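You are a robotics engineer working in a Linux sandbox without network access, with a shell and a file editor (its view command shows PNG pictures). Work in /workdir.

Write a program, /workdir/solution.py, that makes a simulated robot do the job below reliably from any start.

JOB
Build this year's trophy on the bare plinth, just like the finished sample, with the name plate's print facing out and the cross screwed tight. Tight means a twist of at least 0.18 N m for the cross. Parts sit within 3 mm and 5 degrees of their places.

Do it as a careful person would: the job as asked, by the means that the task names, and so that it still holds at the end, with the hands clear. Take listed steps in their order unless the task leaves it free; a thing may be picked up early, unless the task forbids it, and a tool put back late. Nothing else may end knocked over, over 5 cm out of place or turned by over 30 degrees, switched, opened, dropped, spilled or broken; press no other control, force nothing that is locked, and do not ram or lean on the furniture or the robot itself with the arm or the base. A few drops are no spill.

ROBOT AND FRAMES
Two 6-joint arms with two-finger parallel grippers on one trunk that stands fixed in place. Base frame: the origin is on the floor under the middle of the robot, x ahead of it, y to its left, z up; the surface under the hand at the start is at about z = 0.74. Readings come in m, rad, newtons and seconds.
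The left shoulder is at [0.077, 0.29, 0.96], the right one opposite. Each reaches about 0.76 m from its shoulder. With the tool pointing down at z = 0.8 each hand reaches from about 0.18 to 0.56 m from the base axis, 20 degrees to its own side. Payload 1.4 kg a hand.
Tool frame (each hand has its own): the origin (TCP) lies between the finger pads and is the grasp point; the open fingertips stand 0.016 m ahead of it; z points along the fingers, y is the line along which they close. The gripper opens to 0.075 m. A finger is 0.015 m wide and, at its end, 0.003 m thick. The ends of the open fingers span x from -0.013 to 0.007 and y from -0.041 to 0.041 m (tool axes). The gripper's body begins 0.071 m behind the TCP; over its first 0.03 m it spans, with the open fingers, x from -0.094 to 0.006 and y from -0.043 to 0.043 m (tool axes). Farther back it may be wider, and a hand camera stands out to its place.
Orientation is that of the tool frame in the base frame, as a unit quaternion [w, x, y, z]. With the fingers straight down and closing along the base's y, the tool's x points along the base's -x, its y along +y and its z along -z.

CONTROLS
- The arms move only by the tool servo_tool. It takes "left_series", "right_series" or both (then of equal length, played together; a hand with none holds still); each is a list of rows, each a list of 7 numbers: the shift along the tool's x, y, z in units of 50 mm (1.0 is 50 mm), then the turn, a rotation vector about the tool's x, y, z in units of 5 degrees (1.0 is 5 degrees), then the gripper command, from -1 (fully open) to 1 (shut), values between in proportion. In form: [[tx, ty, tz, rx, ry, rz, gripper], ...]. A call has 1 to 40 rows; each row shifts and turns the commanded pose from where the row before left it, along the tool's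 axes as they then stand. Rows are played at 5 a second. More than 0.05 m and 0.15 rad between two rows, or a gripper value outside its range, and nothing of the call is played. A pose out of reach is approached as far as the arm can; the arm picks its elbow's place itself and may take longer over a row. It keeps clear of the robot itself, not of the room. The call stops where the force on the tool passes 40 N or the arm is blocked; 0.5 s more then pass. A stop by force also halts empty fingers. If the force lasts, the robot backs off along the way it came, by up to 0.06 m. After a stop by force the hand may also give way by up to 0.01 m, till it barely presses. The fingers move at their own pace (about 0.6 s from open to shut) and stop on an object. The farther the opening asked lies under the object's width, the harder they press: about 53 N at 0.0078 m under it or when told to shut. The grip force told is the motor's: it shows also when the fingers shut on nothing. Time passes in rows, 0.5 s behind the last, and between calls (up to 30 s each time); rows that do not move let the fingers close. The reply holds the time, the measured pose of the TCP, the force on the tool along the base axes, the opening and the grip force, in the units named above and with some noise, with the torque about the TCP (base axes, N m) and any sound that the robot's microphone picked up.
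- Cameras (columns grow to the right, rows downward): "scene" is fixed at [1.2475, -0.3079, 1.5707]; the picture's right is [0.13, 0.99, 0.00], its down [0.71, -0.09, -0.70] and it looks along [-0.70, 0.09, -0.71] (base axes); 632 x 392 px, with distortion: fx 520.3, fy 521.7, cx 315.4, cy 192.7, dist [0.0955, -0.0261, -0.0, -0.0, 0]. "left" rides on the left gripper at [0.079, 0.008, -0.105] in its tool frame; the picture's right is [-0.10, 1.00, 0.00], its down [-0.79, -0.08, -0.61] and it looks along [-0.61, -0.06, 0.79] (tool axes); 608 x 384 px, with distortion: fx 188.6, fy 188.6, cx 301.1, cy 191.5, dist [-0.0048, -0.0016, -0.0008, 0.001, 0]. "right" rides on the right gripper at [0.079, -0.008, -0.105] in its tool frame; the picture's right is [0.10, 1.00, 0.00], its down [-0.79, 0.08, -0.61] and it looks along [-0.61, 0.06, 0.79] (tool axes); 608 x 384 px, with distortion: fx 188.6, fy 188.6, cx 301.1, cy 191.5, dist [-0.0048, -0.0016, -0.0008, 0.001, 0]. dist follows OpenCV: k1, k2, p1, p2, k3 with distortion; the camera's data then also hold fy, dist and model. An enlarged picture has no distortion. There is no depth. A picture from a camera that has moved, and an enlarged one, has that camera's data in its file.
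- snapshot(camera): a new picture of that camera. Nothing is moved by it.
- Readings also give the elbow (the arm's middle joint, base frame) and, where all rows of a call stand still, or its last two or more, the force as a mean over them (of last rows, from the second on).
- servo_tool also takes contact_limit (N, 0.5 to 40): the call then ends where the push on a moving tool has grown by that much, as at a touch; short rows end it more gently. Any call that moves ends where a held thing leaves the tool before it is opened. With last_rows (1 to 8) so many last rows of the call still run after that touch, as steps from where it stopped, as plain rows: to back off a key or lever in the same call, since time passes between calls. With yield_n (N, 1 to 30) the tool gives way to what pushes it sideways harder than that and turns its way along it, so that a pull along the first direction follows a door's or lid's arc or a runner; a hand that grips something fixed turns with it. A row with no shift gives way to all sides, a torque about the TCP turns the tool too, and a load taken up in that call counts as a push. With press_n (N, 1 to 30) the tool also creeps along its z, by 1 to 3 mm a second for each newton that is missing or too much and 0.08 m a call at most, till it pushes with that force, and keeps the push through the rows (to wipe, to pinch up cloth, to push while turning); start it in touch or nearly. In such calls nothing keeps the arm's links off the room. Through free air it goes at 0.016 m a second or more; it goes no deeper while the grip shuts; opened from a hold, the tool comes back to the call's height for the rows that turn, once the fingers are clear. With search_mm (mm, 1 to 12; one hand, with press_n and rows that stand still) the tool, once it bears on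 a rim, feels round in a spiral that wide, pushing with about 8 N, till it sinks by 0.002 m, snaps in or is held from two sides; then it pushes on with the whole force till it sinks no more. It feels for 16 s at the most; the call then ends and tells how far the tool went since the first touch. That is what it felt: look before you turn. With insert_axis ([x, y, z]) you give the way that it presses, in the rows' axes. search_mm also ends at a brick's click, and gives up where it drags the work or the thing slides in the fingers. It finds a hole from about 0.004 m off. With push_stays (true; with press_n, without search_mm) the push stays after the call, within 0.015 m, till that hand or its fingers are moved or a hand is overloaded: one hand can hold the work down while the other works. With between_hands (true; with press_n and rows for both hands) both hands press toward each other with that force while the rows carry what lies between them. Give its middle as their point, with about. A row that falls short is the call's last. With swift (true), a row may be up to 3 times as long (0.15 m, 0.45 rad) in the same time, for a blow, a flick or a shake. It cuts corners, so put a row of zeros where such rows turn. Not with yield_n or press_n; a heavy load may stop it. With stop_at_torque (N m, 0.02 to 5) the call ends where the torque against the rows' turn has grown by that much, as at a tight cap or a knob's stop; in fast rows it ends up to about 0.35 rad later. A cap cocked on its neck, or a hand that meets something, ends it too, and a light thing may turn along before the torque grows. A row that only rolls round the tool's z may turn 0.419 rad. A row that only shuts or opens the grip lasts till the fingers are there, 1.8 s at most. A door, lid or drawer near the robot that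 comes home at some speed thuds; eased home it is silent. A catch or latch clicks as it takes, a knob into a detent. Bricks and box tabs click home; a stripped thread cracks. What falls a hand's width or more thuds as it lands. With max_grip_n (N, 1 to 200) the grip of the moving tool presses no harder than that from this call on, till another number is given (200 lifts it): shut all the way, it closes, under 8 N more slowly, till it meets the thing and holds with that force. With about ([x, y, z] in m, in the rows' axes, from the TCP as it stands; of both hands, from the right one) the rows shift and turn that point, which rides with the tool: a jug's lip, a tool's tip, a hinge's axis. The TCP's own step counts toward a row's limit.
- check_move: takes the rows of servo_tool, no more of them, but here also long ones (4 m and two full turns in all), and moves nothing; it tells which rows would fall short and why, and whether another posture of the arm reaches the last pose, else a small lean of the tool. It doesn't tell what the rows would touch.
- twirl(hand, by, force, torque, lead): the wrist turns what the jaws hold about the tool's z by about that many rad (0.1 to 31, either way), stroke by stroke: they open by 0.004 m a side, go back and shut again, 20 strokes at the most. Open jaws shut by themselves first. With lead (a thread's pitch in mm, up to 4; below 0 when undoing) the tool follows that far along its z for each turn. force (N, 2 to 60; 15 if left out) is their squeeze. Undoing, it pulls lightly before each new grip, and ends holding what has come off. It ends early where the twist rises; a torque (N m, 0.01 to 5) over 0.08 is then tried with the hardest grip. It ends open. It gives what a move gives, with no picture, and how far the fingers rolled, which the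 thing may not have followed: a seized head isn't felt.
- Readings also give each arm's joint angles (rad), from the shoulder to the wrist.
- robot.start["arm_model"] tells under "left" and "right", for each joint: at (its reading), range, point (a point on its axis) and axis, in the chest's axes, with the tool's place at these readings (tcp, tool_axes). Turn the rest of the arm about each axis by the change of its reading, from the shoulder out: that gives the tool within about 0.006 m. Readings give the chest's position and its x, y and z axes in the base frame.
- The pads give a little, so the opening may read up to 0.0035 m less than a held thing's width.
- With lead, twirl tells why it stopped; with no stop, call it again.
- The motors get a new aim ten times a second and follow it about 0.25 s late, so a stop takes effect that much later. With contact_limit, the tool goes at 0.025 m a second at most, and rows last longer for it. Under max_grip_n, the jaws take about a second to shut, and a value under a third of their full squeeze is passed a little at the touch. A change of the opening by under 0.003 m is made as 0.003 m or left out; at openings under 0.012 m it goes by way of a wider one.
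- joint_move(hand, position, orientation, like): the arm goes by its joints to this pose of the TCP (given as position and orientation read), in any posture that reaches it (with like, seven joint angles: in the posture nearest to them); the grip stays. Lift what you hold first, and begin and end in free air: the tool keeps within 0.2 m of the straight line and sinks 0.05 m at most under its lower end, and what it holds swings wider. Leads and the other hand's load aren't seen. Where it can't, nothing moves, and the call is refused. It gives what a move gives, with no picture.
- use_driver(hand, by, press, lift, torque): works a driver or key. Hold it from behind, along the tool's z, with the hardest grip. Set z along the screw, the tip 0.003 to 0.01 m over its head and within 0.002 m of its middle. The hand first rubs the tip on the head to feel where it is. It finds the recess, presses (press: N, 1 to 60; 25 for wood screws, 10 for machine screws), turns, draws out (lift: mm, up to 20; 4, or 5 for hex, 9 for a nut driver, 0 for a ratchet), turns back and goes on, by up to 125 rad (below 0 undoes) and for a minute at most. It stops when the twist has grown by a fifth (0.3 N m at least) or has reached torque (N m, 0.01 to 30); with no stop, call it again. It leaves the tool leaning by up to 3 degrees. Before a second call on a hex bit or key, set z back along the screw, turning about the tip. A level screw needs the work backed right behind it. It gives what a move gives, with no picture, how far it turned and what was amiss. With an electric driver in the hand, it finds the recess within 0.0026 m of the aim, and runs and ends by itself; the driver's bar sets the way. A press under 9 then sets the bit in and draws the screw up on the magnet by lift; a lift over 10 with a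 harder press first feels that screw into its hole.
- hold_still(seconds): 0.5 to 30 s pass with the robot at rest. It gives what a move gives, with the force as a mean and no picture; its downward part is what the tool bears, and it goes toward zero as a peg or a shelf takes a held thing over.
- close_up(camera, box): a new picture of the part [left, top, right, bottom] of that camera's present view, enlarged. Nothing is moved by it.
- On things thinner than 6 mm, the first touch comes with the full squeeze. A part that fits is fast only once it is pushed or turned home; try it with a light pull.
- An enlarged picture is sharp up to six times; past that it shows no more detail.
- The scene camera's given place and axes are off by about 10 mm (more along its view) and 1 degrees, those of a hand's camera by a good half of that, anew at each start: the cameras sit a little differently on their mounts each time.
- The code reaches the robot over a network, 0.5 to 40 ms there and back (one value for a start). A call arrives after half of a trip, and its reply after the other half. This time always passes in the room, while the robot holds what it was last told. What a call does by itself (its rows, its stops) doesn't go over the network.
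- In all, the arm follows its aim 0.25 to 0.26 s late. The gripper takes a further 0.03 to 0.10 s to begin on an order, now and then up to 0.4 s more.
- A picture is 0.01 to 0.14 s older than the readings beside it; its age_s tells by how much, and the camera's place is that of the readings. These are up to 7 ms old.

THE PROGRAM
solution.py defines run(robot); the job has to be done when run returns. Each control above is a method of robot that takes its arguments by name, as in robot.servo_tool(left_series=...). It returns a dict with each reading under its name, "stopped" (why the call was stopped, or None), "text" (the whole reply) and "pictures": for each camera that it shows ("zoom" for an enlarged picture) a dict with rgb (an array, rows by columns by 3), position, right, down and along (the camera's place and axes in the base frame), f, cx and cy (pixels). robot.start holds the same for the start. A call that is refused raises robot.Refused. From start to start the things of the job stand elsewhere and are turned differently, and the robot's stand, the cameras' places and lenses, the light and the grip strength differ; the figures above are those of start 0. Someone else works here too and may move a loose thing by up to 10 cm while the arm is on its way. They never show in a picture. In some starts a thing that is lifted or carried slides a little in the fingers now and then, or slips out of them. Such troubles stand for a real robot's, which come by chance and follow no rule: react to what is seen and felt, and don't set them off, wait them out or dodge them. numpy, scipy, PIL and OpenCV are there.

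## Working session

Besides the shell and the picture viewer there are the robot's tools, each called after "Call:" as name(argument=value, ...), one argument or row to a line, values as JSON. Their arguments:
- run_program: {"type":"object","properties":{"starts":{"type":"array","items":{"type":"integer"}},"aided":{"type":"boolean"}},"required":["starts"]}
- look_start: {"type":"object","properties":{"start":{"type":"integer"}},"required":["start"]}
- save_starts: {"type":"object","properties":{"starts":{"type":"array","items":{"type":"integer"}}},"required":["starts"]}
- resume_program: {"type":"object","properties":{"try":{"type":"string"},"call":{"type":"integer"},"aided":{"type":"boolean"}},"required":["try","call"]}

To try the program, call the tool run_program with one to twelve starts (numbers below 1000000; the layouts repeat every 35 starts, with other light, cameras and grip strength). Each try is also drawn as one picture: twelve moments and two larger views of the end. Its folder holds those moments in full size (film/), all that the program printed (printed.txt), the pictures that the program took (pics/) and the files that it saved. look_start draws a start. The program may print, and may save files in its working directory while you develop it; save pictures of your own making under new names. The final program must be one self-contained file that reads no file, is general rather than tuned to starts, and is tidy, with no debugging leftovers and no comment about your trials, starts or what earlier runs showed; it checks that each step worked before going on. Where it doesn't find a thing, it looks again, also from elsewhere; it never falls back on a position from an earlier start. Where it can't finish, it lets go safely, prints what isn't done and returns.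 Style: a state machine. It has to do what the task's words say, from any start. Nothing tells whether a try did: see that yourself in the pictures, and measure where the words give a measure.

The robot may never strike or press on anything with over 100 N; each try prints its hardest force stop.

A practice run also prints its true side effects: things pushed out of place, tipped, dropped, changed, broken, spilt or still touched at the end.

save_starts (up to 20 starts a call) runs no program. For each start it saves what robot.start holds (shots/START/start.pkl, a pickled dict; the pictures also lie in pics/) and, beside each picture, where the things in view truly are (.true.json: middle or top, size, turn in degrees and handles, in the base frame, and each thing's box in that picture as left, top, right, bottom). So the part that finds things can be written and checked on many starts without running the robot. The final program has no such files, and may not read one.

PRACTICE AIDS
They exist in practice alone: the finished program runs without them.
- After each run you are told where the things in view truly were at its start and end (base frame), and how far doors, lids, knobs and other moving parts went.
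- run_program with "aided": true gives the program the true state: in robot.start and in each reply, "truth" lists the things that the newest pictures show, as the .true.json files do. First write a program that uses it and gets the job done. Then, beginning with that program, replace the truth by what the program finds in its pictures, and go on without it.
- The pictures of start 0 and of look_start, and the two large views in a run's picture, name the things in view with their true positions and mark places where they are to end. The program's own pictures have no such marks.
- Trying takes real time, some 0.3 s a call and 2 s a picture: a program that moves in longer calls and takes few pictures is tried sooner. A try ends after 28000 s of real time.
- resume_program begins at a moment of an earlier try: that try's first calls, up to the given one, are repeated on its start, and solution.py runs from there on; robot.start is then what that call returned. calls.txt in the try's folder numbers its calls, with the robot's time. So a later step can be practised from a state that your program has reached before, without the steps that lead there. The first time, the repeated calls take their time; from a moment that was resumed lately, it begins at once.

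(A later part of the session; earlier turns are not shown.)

```bash
cd /workdir && cat dev/h_sight.py
```

```text
# ---------------------------------------------------------------- looking about

def around(obstacle, height):
    """A ring of points a little outside an obstacle."""
    return circle(np.hypot(*obstacle[3:5]) + obstacle[6] + 0.01, height, 8) + [*obstacle[:2], 0]


def well_inside(shown):
    """The places of the grid that are shown together with their four neighbours."""
    return shown & (~shown @ (cdist(GRID, GRID) < 0.05) == 0)


class Lookout:
    """Finds out where the hands and the things truly are."""

    def __init__(self, arms, bench):
        self.arms, self.bench = arms, bench
        self.random = np.random.default_rng(1)

    def rest_posture(self, arm, variant=0):
        sign = np.sign(arm.linkage.base[1])
        heading, lean, x, y = ((-0.15, 0.35, 0.26, 0.31), (-0.5, 0.45, 0.29, 0.22), (0.1, 0.15, 0.25, 0.27))[variant % 3]
        return arm.posture(pose(leaning(sign * heading, lean), (x, sign * y, self.bench.table + 0.32)))

    def rest(self, arm, obstacles):
        if np.abs(arm.joints - self.rest_posture(arm)).max() > 0.1:
            arm.go(self.rest_posture(arm), obstacles)

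    def viewpoints(self, arm, obstacles, low, high, count, towards=None):
        """Random postures that are clear of the obstacles, with the TCP between two corners."""
        places = self.random.uniform(low, high, (count, 3))
        aims = places - arm.linkage.base if towards is None else towards - places
        headings = np.arctan2(aims[:, 1], aims[:, 0]) + self.random.uniform(-0.8, 0.8, count)
        leans = self.random.uniform(*((-0.3, 0.6) if towards is None else (0, 1.1)), count)
        postures = arm.posture(np.array([pose(leaning(*angles), place) for place, *angles in zip(places, headings, leans)]))
        postures = postures[arm.linkage.slack(postures) > 0.12]
        return postures[arm.clearance(postures, obstacles) > 0.03]

    def high_viewpoints(self, arm, count, towards=None):
        """Viewpoints on the arm's own side that are safe whatever stands on the table."""
        near, far = np.sort(np.sign(arm.linkage.base[1]) * np.array([-0.1, 0.42]))
        return self.viewpoints(arm, self.bench.unknown(), (0.2, near, self.bench.table + 0.2),
                               (0.55 if towards is not None else 0.66, far, self.bench.table + 0.38), count, towards)

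    def measure_hand(self, arm, calibration):
        for variant in range(3):
            arm.go(self.rest_posture(arm, variant), self.bench.unknown())
            view = arm.look(apply(arm.tool, block((7,), (-45, 45), (16, -20))))
            fit = fit_fingers(view, arm.opening, arm.mount)
            note('fingers',fit.support,fit.error,twist(inverse(arm.mount)@inverse(fit.frame))/MM)
            if fit.support > 0.8:
                return calibration.add_fingers(arm, fit)
        raise Trouble("the %s fingers were not found in their camera's picture" % arm.side)

    def find_plinth(self):
        """Searches for the plinth that is being built on. Returns the arm that sees it, and its fit."""
        bench = self.bench
        for variant in (1, 2, 0):
            for arm in self.arms:
                arm.go(self.rest_posture(arm, variant), bench.unknown())
                for place in dark_blocks(arm.look(), bench.table)[:3]:
                    if bench.sample is None or np.linalg.norm(place - bench.sample[:3, 3]) > 0.05:
                        fit = first_plinth_fit(arm.look(place + PLINTH_POINTS, 1.8), place, bench.built)
                        if fit:
                            return arm, fit
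        raise Trouble("the plinth was not found")

    def find_plinth_again(self):
        arm, fit = self.find_plinth()
        self.bench.plinth, self.bench.plinth_lost = self.upright(arm.camera, fit.frame), False

    def calibrate(self):
        """Looks at the plinth from many postures to learn how each arm's readings are off."""
        bench, obstacles = self.bench, self.bench.unknown()
        for arm in self.arms:
            self.rest(arm, obstacles)
        calibration = Calibration(self.arms, bench.table)
        for arm in self.arms:
            self.measure_hand(arm, calibration)
        calibration.add_plinth(*self.find_plinth())
        for arm in self.arms:
            self.rest(arm.other, obstacles)
            used, points = [arm.joints], apply(calibration.plinth, PLINTH_POINTS)
            postures = self.high_viewpoints(arm, 3000, points.mean(0))
            postures = postures[arm.sees(postures, points).all(1)]
            while calibration.agreeing(arm) < 7:
                if len(used) > 14 or not len(postures):
                    raise Trouble("the sightings of the plinth disagree")
                apart = np.linalg.norm(postures[:, None] - used, axis=2).min(1)
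                used.append(postures[np.argsort(apart)[int(len(apart) * (0.5 if len(used) < 2 else 0.95))]])
                arm.go(used[-1], obstacles)
                doubt = 1 / (1 + calibration.agreeing(arm))
                view = arm.look(apply(calibration.plinth, PLINTH_POINTS), 1.25 + 0.7 * doubt)
                fit = fit_plinth(view, inverse(arm.camera) @ calibration.plinth, 0.015 * doubt, 0.04 * doubt)
                note(arm.side,fit.support,twist(inverse(calibration.plinth)@arm.camera@fit.frame)/MM)
                if fit.support > 0.85:
                    calibration.add_plinth(arm, fit)
        bench.plinth = calibration.plinth
        bench.table = bench.plinth[2, 3] - PLINTH_HEIGHT
        note('cal',calibration.values/MM,*[np.linalg.norm(calibration.sighting_misses(a),axis=1) for a in self.arms])

    def find_sample(self, arm, view):
        bench = self.bench
        for place in dark_blocks(view, bench.table):
            if np.linalg.norm(place - bench.plinth[:3, 3]) > 0.1:
                close = arm.look(np.vstack([place + PLINTH_POINTS, place + 0.2 * UP]), 1.4)
                fit = first_plinth_fit(close, place, list(SHAPES))
                if fit:
                    return self.upright(arm.camera, fit.frame)
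        return None

    def upright(self, camera, frame):
        """A plinth's pose on the table, from its pose in a camera's frame."""
        seen = camera @ frame
        return standing(*seen[:2, 3], self.bench.table + PLINTH_HEIGHT, bearing(seen[:3, 0]))

    @staticmethod
    def legible(eyes, points):
        """For each eye and point on the table: is the view near and steep enough to tell what lies there?"""
        return np.sum((points - eyes) ** 2, -1) < 0.9 * (eyes - points)[..., 2]

    def in_view(self, arm, points, obstacles):
        return arm.sees(arm.joints, points, obstacles)[0] & self.legible(arm.camera[:3, 3], points)

    def scan(self, arm):
        """Brings the bench up to date with all that one wide picture shows. Returns the places of unexplained things."""
        bench, view, into = self.bench, arm.look(), inverse(arm.camera)
        if bench.sample is None:
            bench.sample = self.find_sample(arm, view)
        tall, eye = bench.trophies(), arm.camera[:3, 3]
        shown = self.in_view(arm, bench.grid, tall)
        columns, rows = view.project(apply(into, bench.grid[shown])).T.astype(int)
        bench.bare[shown] |= view.maps["table"][rows.clip(0, view.height - 1), columns.clip(0, view.width - 1)] > 0.8
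        known, confirmed, leads = np.zeros((view.height, view.width), bool), [], []

        def zone_of(pieces, frame):
            distance = np.linalg.norm(apply(frame, pieces[0]).mean(0) - eye)
            return grown(silhouette(view, pieces, into @ frame), int(view.focal * 0.005 / distance) + 1)

        taken = view.maps["yellow"] + view.maps["white"] > 0.5
        bench.clutter = [thing for thing in bench.clutter if not self.in_view(arm, around(thing, bench.table), tall).all()
                         or taken[zone_of([around(thing, bench.table)], np.eye(4))].mean() > 0.03]
        for name, frame in list(bench.loose.items()):
            shape, zone = bench.shapes[name], zone_of(bench.shapes[name].pieces, frame)
            if not self.in_view(arm, apply(frame, shape.corners), bench.things([name])).all():
                known |= zone
            elif view.maps[shape.material][zone].sum() > 0.4 * silhouette(view, shape.pieces, into @ frame).sum():
                known |= zone
                confirmed.append(name)
            else:
                note('gone',name)
                del bench.loose[name]
        for name in sorted(bench.fallen.difference(bench.loose, bench.built)):
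            if self.look_for(arm, view, name):
                known |= zone_of(SHAPES[name].pieces, bench.loose[name])
        for patch in patches(view, 12):
            place = view.on_plane(centroid(patch), bench.table + 0.008)
            rim = grown(patch, 3) & ~grown(patch, 1)
            if (known[patch].mean() < 0.3 and view.maps["table"][rim].mean() > 0.3 and self.legible(eye, place)
                    and unblocked(eye[None], place[None], tall, 0.003)[0] and not self.examine(arm, view, patch, confirmed)):
                leads.append(place)
        return leads

    def unexplained(self, view, name):
        """The patches of a thing's material that are none of the other known things."""
        bench, material = self.bench, "white" if SHAPES[name].material == "white" else "gold"
        pieces = [apply(frame, bench.shapes[other].points) for other, frame in bench.loose.items() if other != "holder"]
        for plinth, names in ((bench.plinth, bench.built), (bench.sample, SHAPES)):
            if plinth is not None:
                pieces += [apply(plinth, piece) for piece in SLOT_RIM + [np.vstack(placed(other)) for other in names]]
        seen = [piece for piece in (apply(inverse(view.camera), piece) for piece in pieces) if piece[:, 2].min() > 0.005]
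        size = round(view.focal * 0.004)
        mask = (view.maps[material] > 0.5) & view.over_table & ~grown(silhouette(view, seen, np.eye(4)), size // 2 + 1)
        return [filled(blob) for blob in blobs(grown(grown(mask, -(size // 2)), size // 2), 8 * size ** 2)]

    def look_for(self, arm, view, name):
        """Takes a close look at whatever might be a fallen thing, nearest to where it was first. True if it is found."""
        bench, eye = self.bench, arm.camera[:3, 3]
        places = [view.on_plane(centroid(patch), bench.table + 0.012) for patch in self.unexplained(view, name)]
        places = [place for place in places if self.legible(eye, place)]
        for place in sorted(places, key=lambda place: np.linalg.norm(place - bench.last_seen.get(name, bench.plinth)[:3, 3]))[:4]:
            close = arm.look(place + block((-40, 40), (-40, 40), (-12, 20)))
            pixel = close.project(apply(inverse(arm.camera), place))
            floors = [bench.table] + [floor[2] for floor in bench.floors(place)]
            for patch in sorted(self.unexplained(close, name), key=lambda patch: np.linalg.norm(centroid(patch) - pixel))[:1]:
                frame = fit_fallen(close, patch, name, floors, lambda frame: self.covers(arm, name, frame))
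                if frame is not None:
                    bench.enter(name, frame)
                    return True
        return False

    def covers(self, arm, name, frame):
        """All that may hide a thing from an arm's camera."""
        fingers_seen = [apply(inverse(arm.camera) @ arm.other.tool, piece) for piece in fingers(arm.other.opening)]
        near = np.linalg.norm((arm.other.tool - frame)[:3, 3]) < 0.06
        return arm.finger_covers() + fingers_seen * int(near) + self.bench.covers(arm.camera, name, apply(frame, SHAPES[name].corners))

    def examine(self, arm, view, patch, confirmed):
        """Takes a close look at an unexplained patch, and enters it as one of the job's things (True) or as clutter."""
        bench = self.bench
        edge = np.argwhere(grown(patch, 2) & ~grown(patch, 1))[:, ::-1]
        spread = np.array([view.on_plane(pixel, bench.table) for pixel in edge])
        middle = view.on_plane(centroid(patch), bench.table)
        if arm.sees(arm.joints, spread, bench.trophies()).mean() < 0.5 or np.ptp(spread, axis=0).max() > 0.2:
            return False
        close = arm.look(spread, 1.6)
        pixel = close.project(apply(inverse(arm.camera), middle))
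        near = sorted(patches(close, 0.3 * patch.sum()), key=lambda other: np.linalg.norm(centroid(other) - pixel))
        ruled_out = {*confirmed, *bench.built, *bench.fallen, "name plate" if bench.holder_empty else "holder"}
        shapes = {name: shape for name, shape in AT_REST.items() if name not in ruled_out}
        covers = arm.finger_covers() + bench.covers(arm.camera, None, [middle + 0.03 * unit(arm.camera[:3, 3] - middle)])
        found = identify(close, near[0], bench.table, shapes, covers) if near else None
        if found:
            bench.enter(*found)
            confirmed.append(found[0])
            return True
        if not view.contains(edge, 1).all() or view.maps["table"][edge[:, 1], edge[:, 0]].mean() < 0.55:
            return False
        sight = middle - arm.camera[:3, 3]
        depth = np.ptp(spread @ level(bearing(sight)))
        height = min(depth * -sight[2] / np.hypot(*sight[:2]), np.ptp(spread, axis=0).max())
        bench.add_clutter(footprint(spread + height * UP))
        note('clutter',footprint(spread + height * UP))
        return False

    def survey(self, wanted, hint=None):
        """Looks over the table from fresh viewpoints until the wanted things are found.

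        With a hint it looks near that place first; without one it goes on until little is left unseen.
        """
        bench = self.bench
        reach = np.min([np.linalg.norm(GRID - arm.linkage.base[:2], axis=1) for arm in self.arms], 0)
        worth, doubt = 1.0 * (reach < 0.74) * (np.abs(GRID[:, 1]) < 0.62), np.full(len(GRID), 6.0)
        if hint is not None:
            worth *= 1 + 30 * (np.linalg.norm(GRID - hint[:2], axis=1) < 0.14)
        for arm in self.arms:
            self.rest(arm, bench.obstacles())
        choices = []
        for arm in self.arms:
            postures = self.high_viewpoints(arm, 2000)[:250]
            eyes = (arm.linkage.forward(postures) @ arm.mount)[:, None, :3, 3]
            shown = self.legible(eyes, bench.grid) & arm.sees(postures, bench.grid, alone=True)
            choices += [(arm, *choice) for choice in zip(postures, well_inside(shown))]
        for _ in range(14):
            arm, posture, expected = choices.pop(int(np.argmax([worth @ choice[2] for choice in choices])))
            found = all(name in bench.loose for name in wanted)
            if found and (hint is not None or bench.sample is not None and worth @ expected < 25):
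                break
            self.rest(arm.other, bench.unknown())
            arm.go(posture, bench.unknown())
            leads = self.scan(arm)
            note('survey',arm.side,arm.camera[:3,3],worth@expected,len(bench.loose),np.array(leads)[:,:2].tolist() if leads else '')
            worth *= np.where(well_inside(self.in_view(arm, bench.grid, bench.trophies())), 0.05, np.where(expected, 0.5, 1))
            for lead in leads:
                near = np.linalg.norm(GRID - lead[:2], axis=1) < 0.04
                worth[near], doubt[near] = doubt[near], doubt[near] / 3

    def measure(self, arm, name, frame, shift, tilt=0.01, border=1.5):
        """A thing's pose as this arm now sees it, or None if it is not near the given pose."""
        shape = (self.bench.shapes if name in self.bench.loose else SHAPES)[name]
        view = arm.look(apply(frame, shape.corners + np.sign(shape.corners - shape.middle) * shift), border)
        covers = self.covers(arm, name, frame)
        fit = fit_thing(view, shape, inverse(arm.camera) @ frame, shift, tilt, covers)
        note('measure',name,fit.support,share(view,shape.material,shape.pieces,fit.frame,covers),(twist(inverse(frame)@arm.camera@fit.frame)/MM).round(1),fit=(shape.pieces,fit.frame))
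        if fit.support < 0.55 or share(view, shape.material, shape.pieces, fit.frame, covers) < 0.5:
            return None
        return arm.camera @ fit.frame @ (plate_flip(view, fit.frame) if shape is PLATE else np.eye(4))

    def misplacement(self, arm, plinth, name, yaw=0.0):
        """How far a thing is from its place on the plinth, along and about its own axes; None if it is not seen there."""
        goal = arm.camera @ plinth @ goal_on_plinth(name) @ pose(turn(yaw * UP))
        seen = self.measure(arm, name, goal, 0.005 if name == "cross" else 0.003, (0.02, 0.02, 0.1))
        return None if seen is None else twist(inverse(goal) @ seen)

    def watch(self, watcher, across, postures):
        """Puts an arm where it sees the whole trophy across a heading, clear of the other arm's postures.

        Returns the plinth's pose in its camera's frame.
        """
        bench = self.bench
        tip = apply(bench.plinth, ROD_LENGTH * UP)
        points = np.vstack([apply(bench.plinth, PLINTH_POINTS), tip - 0.02 * UP, tip + circle(0.025, 0.02, 6)])
        choices = self.viewpoints(watcher, bench.obstacles(), tip + [-0.25, -0.3, -0.02], tip + [0.1, 0.3, 0.15], 6000, tip)
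        choices = choices[watcher.sees(choices, points, alone=True).all(1) & watcher.sees(choices, points[:-6]).all(1)]
        choices = choices[watcher.apart(choices, watcher.other, postures) > 0.035]
        if not len(choices):
            raise Trouble("the %s arm finds no place to watch the rod from" % watcher.side)
        sights = tip - (watcher.linkage.forward(choices) @ watcher.mount)[:, :3, 3]
        lengths = np.linalg.norm(sights, axis=1)
        behind = tip + sights * (tip[2] - bench.table) / np.maximum(-sights[:, 2:], 0.01)
        plain = (cdist(behind, bench.grid[bench.bare]) < 0.05).sum(1) > 3
        plain &= unblocked(behind, tip + 0.2 * sights, bench.things(["rod"]), 0.03)
        costs = (np.abs(np.abs(wrap(np.arctan2(sights[:, 1], sights[:, 0]) - across)) - np.pi / 2) * 3
                 + np.abs(np.arcsin(-sights[:, 2] / lengths) - 20 * DEG) * 3 + lengths * 8 - 0.9 * plain)
        note('watch',len(choices),plain[np.argmin(costs)],costs.min(),sights[np.argmin(costs)],across/DEG)
        watcher.go(choices[np.argmin(costs)], bench.obstacles())
        return self.measure_plinth(watcher)

    def face_trophy(self, arm):
        """Puts an arm in front of the trophy and the other at rest. Returns the plinth's pose in its camera's frame."""
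        self.rest(arm.other, self.bench.obstacles())
        return self.watch(arm, bearing(self.bench.plinth[:3, 1]) - 0.4 * np.sign(arm.linkage.base[1]), [arm.other.joints])

    def measure_plinth(self, arm):
        bench = self.bench
        view = arm.look(apply(bench.plinth, PLINTH_POINTS), 1.3)
        fit = fit_plinth(view, inverse(arm.camera) @ bench.plinth, 0.006, 0.015, arm.finger_covers(), bench.built)
        note('plinth',fit.support,twist(inverse(bench.plinth)@arm.camera@fit.frame)/MM,fit=(PLINTH_FACE,fit.frame))
        bench.plinth_lost = fit.support < 0.6
        if bench.plinth_lost:
            raise Trouble("the plinth is not where it was")
        return fit.frame
```

```bash
cd /workdir && cat dev/i_job.py
```

```text
# ---------------------------------------------------------------- the job

CARRYING_GRIP, HARDEST_GRIP = 30, 200       # newtons
HOLDING_DOWN = 22                           # newtons on the plinth while the cross is turned
TIGHT = 0.3                                 # N m as read, well above what the job asks
HOVER = 6 * MM                              # things are aligned this far above their way in
PATIENCE = 14                               # troubles with one thing before the job is given up


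class State(Enum):
    CALIBRATE = auto()
    SURVEY = auto()
    CHOOSE = auto()
    PICK = auto()
    ROUTE = auto()
    SET_DOWN = auto()
    INSERT_PLATE = auto()
    THREAD = auto()
    START_CROSS = auto()
    VERIFY = auto()
    TIGHTEN = auto()
    INSPECT = auto()
    RECOVER = auto()
    FINISH = auto()
    DONE = auto()


class Job:
    """The state machine. Each state is a method that returns the next state or raises Trouble."""

    def __init__(self, robot):
        self.robot = robot
        self.arms = [Arm(robot, side) for side in ("left", "right")]
        self.arms[0].other, self.arms[1].other = self.arms[::-1]
        self.bench = Bench()
        self.lookout = Lookout(self.arms, self.bench)
        self.state = State.CALIBRATE
        self.name = None            # the thing that is being worked on
        self.arm = self.arms[0]     # the arm that works on it
        self.hold = None            # its pose in that hand, while it is held
        self.width = 0.0            # the opening with which it was taken
        self.last_place = None      # its pose when it was last known
        self.engaged = False        # it is on the rod or in the slot, though still held
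        self.unsure = False         # it has left the hand and has not been seen since
        self.seen_plinth = None     # the plinth's pose as that arm reckons places
        self.tight = False
        self.faults = []            # the things that the last inspection did not find in place
        self.picks, self.troubles = Counter(), Counter()

    def run(self):
        while self.state is not State.DONE:
            checkpoint(self, self.state.name + '_' + str(self.name))
            note('==', self.state.name, self.name)
            try:
                self.state = getattr(self, self.state.name.lower())()
            except (Trouble, self.robot.Refused) as trouble:
                print("Trouble in %s: %s" % (self.state.name, trouble))
                note('TROUBLE',trouble)
                self.troubles[self.name] += 1
                self.state = State.RECOVER if self.troubles[self.name] < PATIENCE + 3 else State.FINISH

    @property
    def held(self):
        """The pose of the thing in the hand."""
        return self.arm.tool @ self.hold

    @property
    def hopeless(self):
        return max(self.troubles[self.name], self.picks[self.name]) >= PATIENCE

    # -------- finding

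    def calibrate(self):
        self.lookout.calibrate()
        return State.SURVEY

    def survey(self):
        self.lookout.survey(list(SHAPES))
        return State.CHOOSE

    def choose(self):
        bench = self.bench
        name = next((name for name in SHAPES if name not in bench.built), None)
        if self.hopeless and (name is None or name == self.name):
            return State.FINISH
        if name is None:
            return State.INSPECT if self.tight else State.TIGHTEN
        if name != self.name:
            self.name, self.last_place = name, None
        if name not in bench.loose:
            self.lookout.survey([name], bench.last_seen.get(name, bench.plinth)[:3, 3])
        if name not in bench.loose:
            self.unsure = self.last_place is not None
            raise Trouble("the %s was not found" % name)
        return State.PICK

    # -------- taking and leaving

    def pick(self):
        bench, name = self.bench, self.name
        frame, self.last_place = bench.loose[name], None
        self.picks[name] += 1
        grasps = plan_grasps(self.arms, bench, name, frame)
        if not grasps:
            del bench.loose[name]
            raise Trouble("no hand can get at the %s" % name)
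        grasp = min(grasps, key=lambda grasp: grasp.cost + self.troubles[name] * self.lookout.random.random())
        self.arm = arm = grasp.arm

        def sighted_grasp(shift, yaw):
            seen = self.lookout.measure(arm, name, bench.loose[name], shift, looseness(name, frame, yaw))
            if seen is not None:
                bench.enter(name, followed(bench.loose[name], seen, AT_REST[name].middle))
            return bench.loose[name] @ inverse(grasp.hold), seen is not None

        tool = frame @ inverse(grasp.hold)
        note('pick',name,arm.side,lean_of(tool)/DEG,heading_of(tool)/DEG,grasp.cost,grasp.opening)
        self.lookout.rest(arm.other, bench.obstacles())
        arm.set_opening(grasp.opening)
        arm.go(arm.posture(shifted(tool, APPROACH * UP)), bench.obstacles())
        self.lookout.scan(arm)
        if bench.loose.get(name) is not frame or arm.clearance(arm.posture(tool), bench.things([name]), alone=True)[0] < 0.002:
            return State.CHOOSE
        tool, seen = sighted_grasp(0.012, 0.06)
        if not seen and arm.sees(arm.joints, apply(frame, SHAPES[name].corners), bench.things([name])).all():
            del bench.loose[name]
            self.lookout.scan(arm)
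            raise Trouble("the %s is not where it was" % name)
        if not workable(arm, [tool], (0, APPROACH), 0.0)[0]:
            return State.CHOOSE
        arm.glide([shifted(tool, lift * UP) for lift in (0.034, 0.004)])
        tool, _ = sighted_grasp(0.003, 0.03)
        note('settle',arm.settle(tool, gauge_of((0.0012, 0.0012, 0.0008)), PAD_POINT))
        arm.set_opening(0, max_grip_n=CARRYING_GRIP)
        frame = bench.loose.pop(name)
        hold, self.width = inverse(arm.tool) @ frame, arm.opening
        across = apply(hold, SHAPES[name].points)[:, 1]
        note('closed',arm.opening/MM,np.ptp(across)/MM)
        if not 0.001 < arm.opening < np.ptp(across) + 0.003:
            raise Trouble("the fingers did not close on the %s" % name)
        self.hold, arm.weight = shifted(hold, (0, -(across.min() + across.max()) / 2, 0)), SHAPES[name].weight
        if name == "name plate":
            bench.loose["holder"], bench.holder_empty = frame, True
        for lift in (APPROACH, 0.03, 0.03):
            arm.glide([shifted(arm.tool, lift * UP)])
            if arm.sees(arm.joints, apply(self.held, SHAPES[name].corners), opening=0.2, alone=True).all():
                break
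        return State.ROUTE

    def check_hold(self):
        """Measures how the thing sits in the fingers."""
        arm, shape = self.arm, SHAPES[self.name]
        for shift, swing in ((0.003, 0), (0.008, 0), (0.008, 0.2), (0.008, -0.2), (0.008, 0.45), (0.008, -0.45)):
            slid = pose(turn([0, swing, 0]), PAD_POINT) @ pose(None, -PAD_POINT) @ self.hold
            seen = self.lookout.measure(arm, self.name, arm.tool @ slid, shift, 13 * shift, 1.1)
            if seen is not None:
                self.hold = inverse(arm.tool) @ seen
                arm.load = np.c_[apply(self.hold, shape.middle)[None], np.linalg.norm(shape.points - shape.middle, axis=1).max()]
                return
        raise Trouble("the %s is not seen in the hand" % self.name)

    def route(self):
        """Decides what is to be done with the thing in the hand."""
        self.check_hold()
        if self.name == "name plate":
            return State.INSERT_PLATE
        if not deliverable(self.arm, self.bench, self.name, self.hold[None], self.width)[0]:
            return State.SET_DOWN
        return State.THREAD if self.name in STACK else State.START_CROSS

    def release(self):
        self.last_place = self.bench.last_seen[self.name] = self.held
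        self.unsure = np.linalg.norm((self.held - self.bench.plinth @ goal_on_plinth(self.name))[:2, 3]) < 0.02
        self.hold, self.engaged = None, False
        self.arm.load, self.arm.weight = None, 0.0
        self.arm.set_opening(self.width + 0.016)

    def set_down(self):
        """Leaves the thing on free table, where it can be taken better."""
        arm, bench, name = self.arm, self.bench, self.name
        frame = plan_relay(arm, bench, name, self.hold, bench.last_seen[name])
        tool = frame @ inverse(self.hold)
        note('relay',frame[:3,3],lean_of(tool)/DEG,heading_of(tool)/DEG)
        self.lookout.rest(arm.other, bench.obstacles())
        arm.go(arm.posture(shifted(tool, APPROACH * UP)), bench.obstacles())
        with suppress(Trouble):
            self.check_hold()
        arm.glide([shifted(frame @ inverse(self.hold), -0.004 * UP)], 0.006)
        self.release()
        arm.glide([shifted(arm.tool, APPROACH * UP)])
        self.lookout.scan(arm)
        return State.CHOOSE

    def enter(self, sight, tolerances, yaw, depth):
        """Aligns the held thing over its way in and lowers it by the shoulder alone, the arm's one exact move.

        sight tells the thing's pose at the way in and its height above that. Returns what it tells afterwards.
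        """
        arm = self.arm
        for _ in range(9):
            goal, height = sight()
            entry = arm.posture(goal @ inverse(self.hold))
            way = arm.linkage.jacobian(entry, goal[:3, 3])[:3, 1]
            shoulder, gauge = np.eye(6)[1] / way[2], gauge_of((*tolerances, 0.002), yaw, way)
            hover = arm.linkage.forward(entry + HOVER * shoulder)
            miss = gauge @ np.r_[(hover @ self.hold - self.held)[:3, 3], turn_vector(hover[:3, :3] @ arm.tool[:3, :3].T)]
            if np.linalg.norm(miss[:2]) < 1.4 and np.abs(miss[2:]).max() < 1.8:
                arm.move(arm.joints - (height + depth) * shoulder, 0.003)
                return sight()
            note('settle',arm.settle(hover, gauge, self.hold[:3, 3]))
        raise Trouble("the %s did not come to rest over its place" % self.name)

    # -------- the name plate

    def sight_slot(self, shift=0.003):
        """The plate's pose at the slot's mouth, as the carrying arm reckons places, and how far it is above that.

        Close to the brass rim the plate's edges are unclear, so its hold is renewed only higher up.
        """
        arm, into, plinth = self.arm, inverse(self.arm.camera), self.seen_plinth
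        view = arm.look(np.vstack([apply(plinth, PLINTH_POINTS), apply(self.held, PLATE.corners)]), 1.1)
        height = apply(inverse(plinth), self.held[:3, 3])[2]
        foot = [apply(into @ self.held, block((-2, 2), (-36, 36), (-1, max(1, -height / MM))))] if height < 0.005 else []
        plate = fit_thing(view, PLATE, into @ self.held, 0.002, 0.02, arm.finger_covers() + foot)
        slot = fit_plinth(view, into @ plinth, shift, 0.015, arm.finger_covers() + [apply(plate.frame, PLATE.points)])
        note('slot',plate.support,slot.support,'miss',(twist(inverse(slot.frame @ pose(None, (SLOT_X, 0, 0))) @ plate.frame)/MM).round(1),'hold',(twist(inverse(into@self.held)@plate.frame)/MM).round(1),fit=(PLATE.pieces,plate.frame),f2=(PLINTH_FACE,slot.frame),f3=(SLOT_RIM,slot.frame),f4=(SLOT,slot.frame))
        if plate.support < 0.5 or slot.support < 0.6:
            self.bench.plinth_lost = slot.support < 0.6
            raise Trouble("the name plate or its slot was not found in the picture")
        if not foot:
            self.hold = arm.mount @ plate.frame
        self.seen_plinth = arm.camera @ slot.frame
        return self.seen_plinth @ pose(None, (SLOT_X, 0, 0)), (inverse(slot.frame) @ plate.frame)[2, 3]

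    def insert_plate(self):
        """Stands the plate in its slot. Where it lands on the rim instead, it is lifted and aligned anew."""
        arm, bench = self.arm, self.bench
        self.lookout.rest(arm.other, bench.obstacles())
        arm.load, self.seen_plinth = None, bench.plinth
        arm.go(arm.posture(bench.plinth @ pose(None, (SLOT_X, 0, 0.04)) @ inverse(self.hold)), bench.obstacles())
        self.check_hold()
        mouth, height = self.sight_slot(0.008)
        for _ in range(5):
            arm.glide([shifted(mouth @ inverse(self.hold), 0.012 * UP)], free=True)
            mouth, height = self.enter(self.sight_slot, (0.0005, 0.0006), 0.007, 0.003)
            arm.glide([shifted(mouth @ inverse(self.hold), -(SLOT_DEPTH + 0.003) * UP)], 0.002)
            mouth, height = self.sight_slot()
            if height < -SLOT_DEPTH / 2:
                break
        else:
            raise Trouble("the name plate did not go into its slot")
        self.release()
        arm.glide([shifted(arm.tool, APPROACH * UP)])
        peek(self,'name plate')
        return State.VERIFY

    # -------- the rod

    def sight_rod(self, seen_plinth):
        """Where the rod's tip is, as the carrying arm reckons places, and how far the held part's foot is above it.

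        Each camera tells how far the part is from the rod across its line of sight; the two look from different sides.
        """
        arm, watcher, shape, bench = self.arm, self.arm.other, SHAPES[self.name], self.bench
        lowest = STACK_HEIGHTS.get(self.name, STACK_HEIGHTS["neck"])
        region = np.vstack([apply(self.held, shape.corners), apply(bench.plinth, max(lowest, 0.12) * UP)])
        planes, text = [], ''
        for looker in (arm, watcher):
            view, into = looker.look(region, 1.3), inverse(looker.camera)
            hand, covers = into @ arm.tool, looker.finger_covers()
            if looker is watcher:
                hand = fit_hand(view, hand, arm.opening, shape, self.hold, covers).frame
                covers += [apply(hand, piece) for piece in fingers(arm.opening)]
            fit = max((fit_thing(view, shape, hand @ self.hold, shift, 0.03, covers) for shift in (0.002, 0.005)),
                      key=lambda fit: fit.support)
            covers += [apply(fit.frame, shape.points)]
            plinth, doubt = (seen_plinth, 0.003) if looker is watcher else (into @ bench.plinth, 0.008)
            rod = fit_rod(view, plinth, lowest, doubt, covers) if self.name in STACK else fit_tip(view, plinth, doubt, covers)
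            normal = unit(np.cross(rod.frame[:3, 2], rod.frame[:3, 3]))
            note(fit=(shape.pieces,fit.frame),fit2=(ROD if self.name in STACK else ROD_TIP,rod.frame));text+='%.2f %.2f %s '%(fit.support,rod.support,(twist(inverse(into@self.held)@fit.frame)/MM).round(0))
            if fit.support < 0.5 or rod.support < 0.35:
                note(text)
                raise Trouble("the %s or the rod was not found in the %s picture" % (self.name, looker.side))
            planes.append(np.r_[looker.camera[:3, :3] @ normal, normal @ fit.frame[:3, 3], normal @ fit.frame[:3, 2]])
            if looker is arm:
                self.hold = arm.mount @ fit.frame
        planes = np.array(planes)
        offset, tilt = np.linalg.solve(planes[:, :2], planes[:, 3:]).T
        ray, eye = inverse(seen_plinth)[:3, :3] @ fit.frame[:3, 3], inverse(seen_plinth)[:3, 3]
        height = eye[2] + ray[2] * ((offset - eye[:2]) @ ray[:2]) / (ray[:2] @ ray[:2]) - ROD_LENGTH
        note('sight',(offset/MM).round(1),height/MM,'tilt',(tilt/DEG).round(1),text)
        return pose(turn([tilt[1], -tilt[0], 0]) @ self.held[:3, :3], self.held[:3, 3] - np.r_[offset, height]), height

    def headings_at_tip(self, asides):
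        """Those of the headings, counted from straight out, with which the arm can hold its part over the rod's tip."""
        tip = self.bench.plinth @ pose(None, ROD_LENGTH * UP)
        headings = outward_of(self.arm, tip) + np.asarray(asides)
        fine = workable(self.arm, [carrying(tip, self.hold, heading) for heading in headings], (0.04, 0, -0.01))
        return headings[fine] if fine.any() else np.array([outward_of(self.arm, tip)])

    def put_on_tip(self, headings, depth, least):
        """Brings the held part over the rod and, watched by the other arm, down on it by at least so much."""
        arm, bench = self.arm, self.bench
        tip, heading = bench.plinth @ pose(None, ROD_LENGTH * UP), headings[self.troubles[self.name] % min(3, len(headings))]
        self.lookout.rest(arm.other, bench.obstacles())
        arm.go(arm.posture(shifted(carrying(tip, self.hold, heading), 0.04 * UP)), bench.obstacles())
        self.check_hold()
        tool = carrying(tip, self.hold, heading)
        postures = arm.posture(np.array([shifted(tool, lift * UP) for lift in (0.02, 0.06, -0.04, -0.1)]))
        seen_plinth = self.lookout.watch(arm.other, heading, postures[arm.linkage.slack(postures) > 0])
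        arm.glide([shifted(tool, 0.016 * UP)], free=True)
        for _ in range(4):
            tip, height = self.enter(lambda: self.sight_rod(seen_plinth), (0.0005, 0.0005), 0.02, depth)
            if height < -least:
                self.engaged = True
                return tip, height
            arm.glide([shifted(tip @ inverse(self.hold), HOVER * UP)], 0.004)
        raise Trouble("the %s did not go on the rod" % self.name)

    def back_off(self):
        self.arm.glide([shifted(self.arm.tool, 0.015 * UP - 0.04 * level(heading_of(self.arm.tool)))])

    def thread(self):
        arm, bench, name = self.arm, self.bench, self.name
        tip, height = self.put_on_tip(self.headings_at_tip((0, 0.2, -0.2)), 0.008, 0.003)
        arm.load = None
        depths = np.arange(height, STACK_HEIGHTS[name] - ROD_LENGTH, -0.002)
        postures = arm.posture(np.array([shifted(tip, depth * UP) for depth in depths]).reshape(-1, 4, 4) @ inverse(self.hold))
        free = (arm.linkage.slack(postures) > 0.03) & (arm.clearance(postures, bench.obstacles(STACK)) > 0.002)
        count = int(np.argmin(np.r_[free, False]))
        if count:
            note('lower to',depths[count-1]/MM,'of',depths[-1]/MM)
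            arm.move(postures[:count], 0.006)
        self.release()
        self.back_off()
        return State.VERIFY

    def in_place(self, arm, plinth, name):
        """Does this arm see the thing in its place? Until it is tight, the cross may still stand high."""
        yaw = bearing(self.bench.last_seen[name][:3, 0]) - bearing(self.bench.plinth[:3, 0]) if name == "cross" else 0.0
        miss = self.lookout.misplacement(arm, plinth, name, yaw)
        if miss is None:
            return False
        rise = 0.009 if name == "cross" and not self.tight else 0.0025
        return np.linalg.norm(miss[:2]) < 0.005 and -0.003 < miss[2] < rise and np.linalg.norm(miss[3:5]) < 0.12

    def verify(self):
        """Looks whether the thing that has left the hand is in its place; if not, looks again from the front."""
        bench, name, lookout = self.bench, self.name, self.lookout
        arm = self.arm if name == "name plate" else self.arm.other
        bench.built = [other for other in bench.built if other != name] + [name]
        fine = False
        if arm.sees(arm.joints, apply(bench.plinth, PLINTH_POINTS)).mean() > 0.6:
            with suppress(Trouble):
                fine = self.in_place(arm, lookout.measure_plinth(arm), name)
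        if not (fine or any(self.in_place(each, lookout.face_trophy(each), name) for each in (arm, arm.other))):
            bench.built.remove(name)
            self.unsure = False
            raise Trouble("the %s is not in its place" % name)
        self.unsure = False
        return State.CHOOSE

    # -------- the cross

    def screwing(self, cross, hold, start, end):
        """The postures that turn the held cross between two headings and follow its thread."""
        return self.arm.posture(np.array([carrying(shifted(cross, THREAD_PITCH * (heading - start) / (2 * np.pi) * UP), hold, heading)
                                          for heading in np.linspace(start, end, 2 + int(abs(end - start) / (4 * DEG)))[1:]]))

    def start_cross(self):
        """Sets the cross on the rod's thread and gives it a first turn."""
        arm, bench = self.arm, self.bench
        headings = self.headings_at_tip(np.arange(30, -41, -10) * DEG)
        tip, height = self.put_on_tip(headings, 0.006, 0.001)
        self.lookout.rest(arm.other, bench.obstacles())
        note('first yaw',bearing(self.held[:3,0])/DEG,bearing(bench.plinth[:3,0])/DEG);peek(self,'cross')
        arm.move(self.screwing(shifted(tip, (height - 0.0015) * UP), self.hold, heading_of(arm.tool), headings[-1]), 0.006)
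        self.release()
        self.back_off()
        peek(self,'cross')
        return State.VERIFY

    def hold_down(self, arm, sweep):
        bench = self.bench
        tool = plan_hold_down(arm, bench, sweep)
        arm.set_opening(0.0, max_grip_n=CARRYING_GRIP)
        arm.go(arm.posture(shifted(tool, APPROACH * UP)), bench.obstacles())
        tool = shifted(tool, (arm.camera @ self.lookout.measure_plinth(arm) - bench.plinth)[:3, 3])
        arm.glide([shifted(tool, 0.003 * UP)])
        arm.glide([shifted(tool, -0.002 * UP)], 0.004)
        arm.press(FINGER_CORNERS[0], -HOLDING_DOWN * UP)
        note('pressed',(arm.tool-tool)[:3,3]/MM,arm.force)

    def find_cross(self, cross, shift):
        seen = self.lookout.measure(self.arm, "cross", cross, shift, (0.01, 0.01, 0.1))
        if seen is None:
            self.unsure = True
            raise Trouble("the cross is not seen on the rod")
        return followed(cross, seen, CROSS.middle)

    def stroke(self, cross, first, last, lean):
        """Grips the cross by its square top and turns it until the hand has the last heading or the cross is tight."""
        arm = self.arm
        count=arm.settle(turning_grip(cross, first, lean), gauge_of((0.001, 0.001, 0.0009)), PAD_POINT)
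        arm.set_opening(0, max_grip_n=HARDEST_GRIP)
        width, hold, first = arm.opening, inverse(arm.tool) @ cross, heading_of(arm.tool)
        if not 0.007 < width < 0.012:
            raise Trouble("the fingers did not close on the top of the cross")
        marks, log = np.linspace(first, last, 2 + int(abs(first - last) / (20 * DEG))), []
        for start, end in zip(marks, marks[1:]):
            arm.follow(self.screwing(shifted(cross, THREAD_PITCH * (start - first) / (2 * np.pi) * UP), hold, start, end), 0.006)
            self.bench.last_seen["cross"] = followed(cross, arm.tool @ hold, CROSS.middle)
            log.append((arm.twist, (arm.opening - width) / MM))
            self.tight = arm.twist > 1.5 * TIGHT or arm.twist > TIGHT and arm.opening > width + 0.0005
            if self.tight:
                break
        note('stroke',count,first/DEG,heading_of(arm.tool)/DEG,width/MM,np.array(log).T.ravel(),(cross[2,3]-self.bench.plinth[2,3])/MM)
        arm.play([arm.easy_aim])
        arm.set_opening(POST_OPENING)

    def tighten(self):
        """Turns the cross a quarter turn at a time, while the other hand holds the plinth down."""
        bench = self.bench
        cross = standing(*apply(bench.plinth, (ROD_LENGTH - 0.004) * UP), bearing(bench.last_seen["cross"][:3, 0]))
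        arm, lean, headings = plan_strokes(self.arms, bench, cross)
        self.arm = arm
        self.lookout.rest(arm.other, bench.obstacles())
        arm.set_opening(POST_OPENING)
        arm.go(arm.posture(turning_grip(cross, headings.mean(), lean, 0.03)), bench.obstacles())
        cross = self.find_cross(cross, 0.008)
        self.hold_down(arm.other, arm.posture(np.array([turning_grip(cross, heading, lean) for heading in headings[::5]])))
        arm.glide([turning_grip(cross, headings.mean(), lean, 0.004)])
        for count in range(34):
            first = headings[-1] - (headings[-1] - bearing(cross[:3, 0])) % (90 * DEG)
            arm.move(arm.posture(np.array([turning_grip(cross, heading, lean, 0.004)
                                           for heading in np.linspace(heading_of(arm.tool), first, 20)])), 0.02, free=True)
            cross = self.find_cross(cross, 0.003)
            self.stroke(cross, first + wrap(4 * (bearing(cross[:3, 0]) - first)) / 4, headings[0], lean)
            cross = bench.last_seen["cross"]
            if self.tight: peek(self,'cross')
            if self.tight:
                break
        else:
            raise Trouble("the cross turns without getting tight")
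        for each in (arm, arm.other):
            each.glide([shifted(each.tool, APPROACH * UP)])
        return State.INSPECT

    # -------- ending

    def inspect(self):
        """Looks at the plate, the top of the stack and the cross, and from a second side at whatever seems amiss."""
        self.faults = ["name plate", "crown", "cross"]
        for arm in self.arms:
            if self.faults:
                plinth = self.lookout.face_trophy(arm)
                self.faults = [name for name in self.faults if not self.in_place(arm, plinth, name)]
        if "cross" in self.faults:
            self.tight = False
            raise Trouble("the cross is not down on the crown")
        return State.FINISH

    def recover(self):
        """Frees both hands and decides where to take the work up again."""
        if self.troubles[self.name] > STOP_AFTER: return State.DONE
        peek(self,self.name)
        arm, bench = self.arm, self.bench
        arm.play([arm.easy_aim] * 3)
        if self.hold is not None and (self.engaged or arm.opening < 0.5 * self.width):
            self.release()
        if self.hold is None:
            arm.set_opening(max(arm.opening + 0.01, 0.04))
        for each in (arm, arm.other):
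            if workable(each, [each.tool], (0.03,), 0.0)[0]:
                each.glide([shifted(each.tool, 0.03 * UP)], free=True)
        if bench.plinth is None:
            return State.CALIBRATE
        if bench.plinth_lost:
            self.lookout.find_plinth_again()
        if self.hold is None:
            return State.VERIFY if self.unsure and not self.hopeless else State.CHOOSE
        return State.SET_DOWN if self.hopeless or self.troubles[self.name] % 4 == 3 and self.name != "name plate" else State.ROUTE

    def finish(self):
        """Lets go of anything that is still held, as low as it can, takes the hands away and tells what is not done."""
        if self.hold is not None:
            with suppress(Trouble, self.robot.Refused):
                height = apply(self.held, SHAPES[self.name].points)[:, 2].min() - self.bench.table
                self.arm.glide([shifted(self.arm.tool, -height * UP)], 0.006)
            with suppress(self.robot.Refused):
                self.release()
        for arm in self.arms:
            with suppress(Trouble, self.robot.Refused):
                self.lookout.rest(arm, self.bench.obstacles())
        undone = ["the %s is not in its place" % name for name in SHAPES if name not in self.bench.built or name in self.faults]
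        undone += [] if self.tight else ["the cross is not screwed tight"]
        print("Not done: " + "; ".join(undone) if undone else "The trophy is built and its cross is tight.")
        return State.DONE
```

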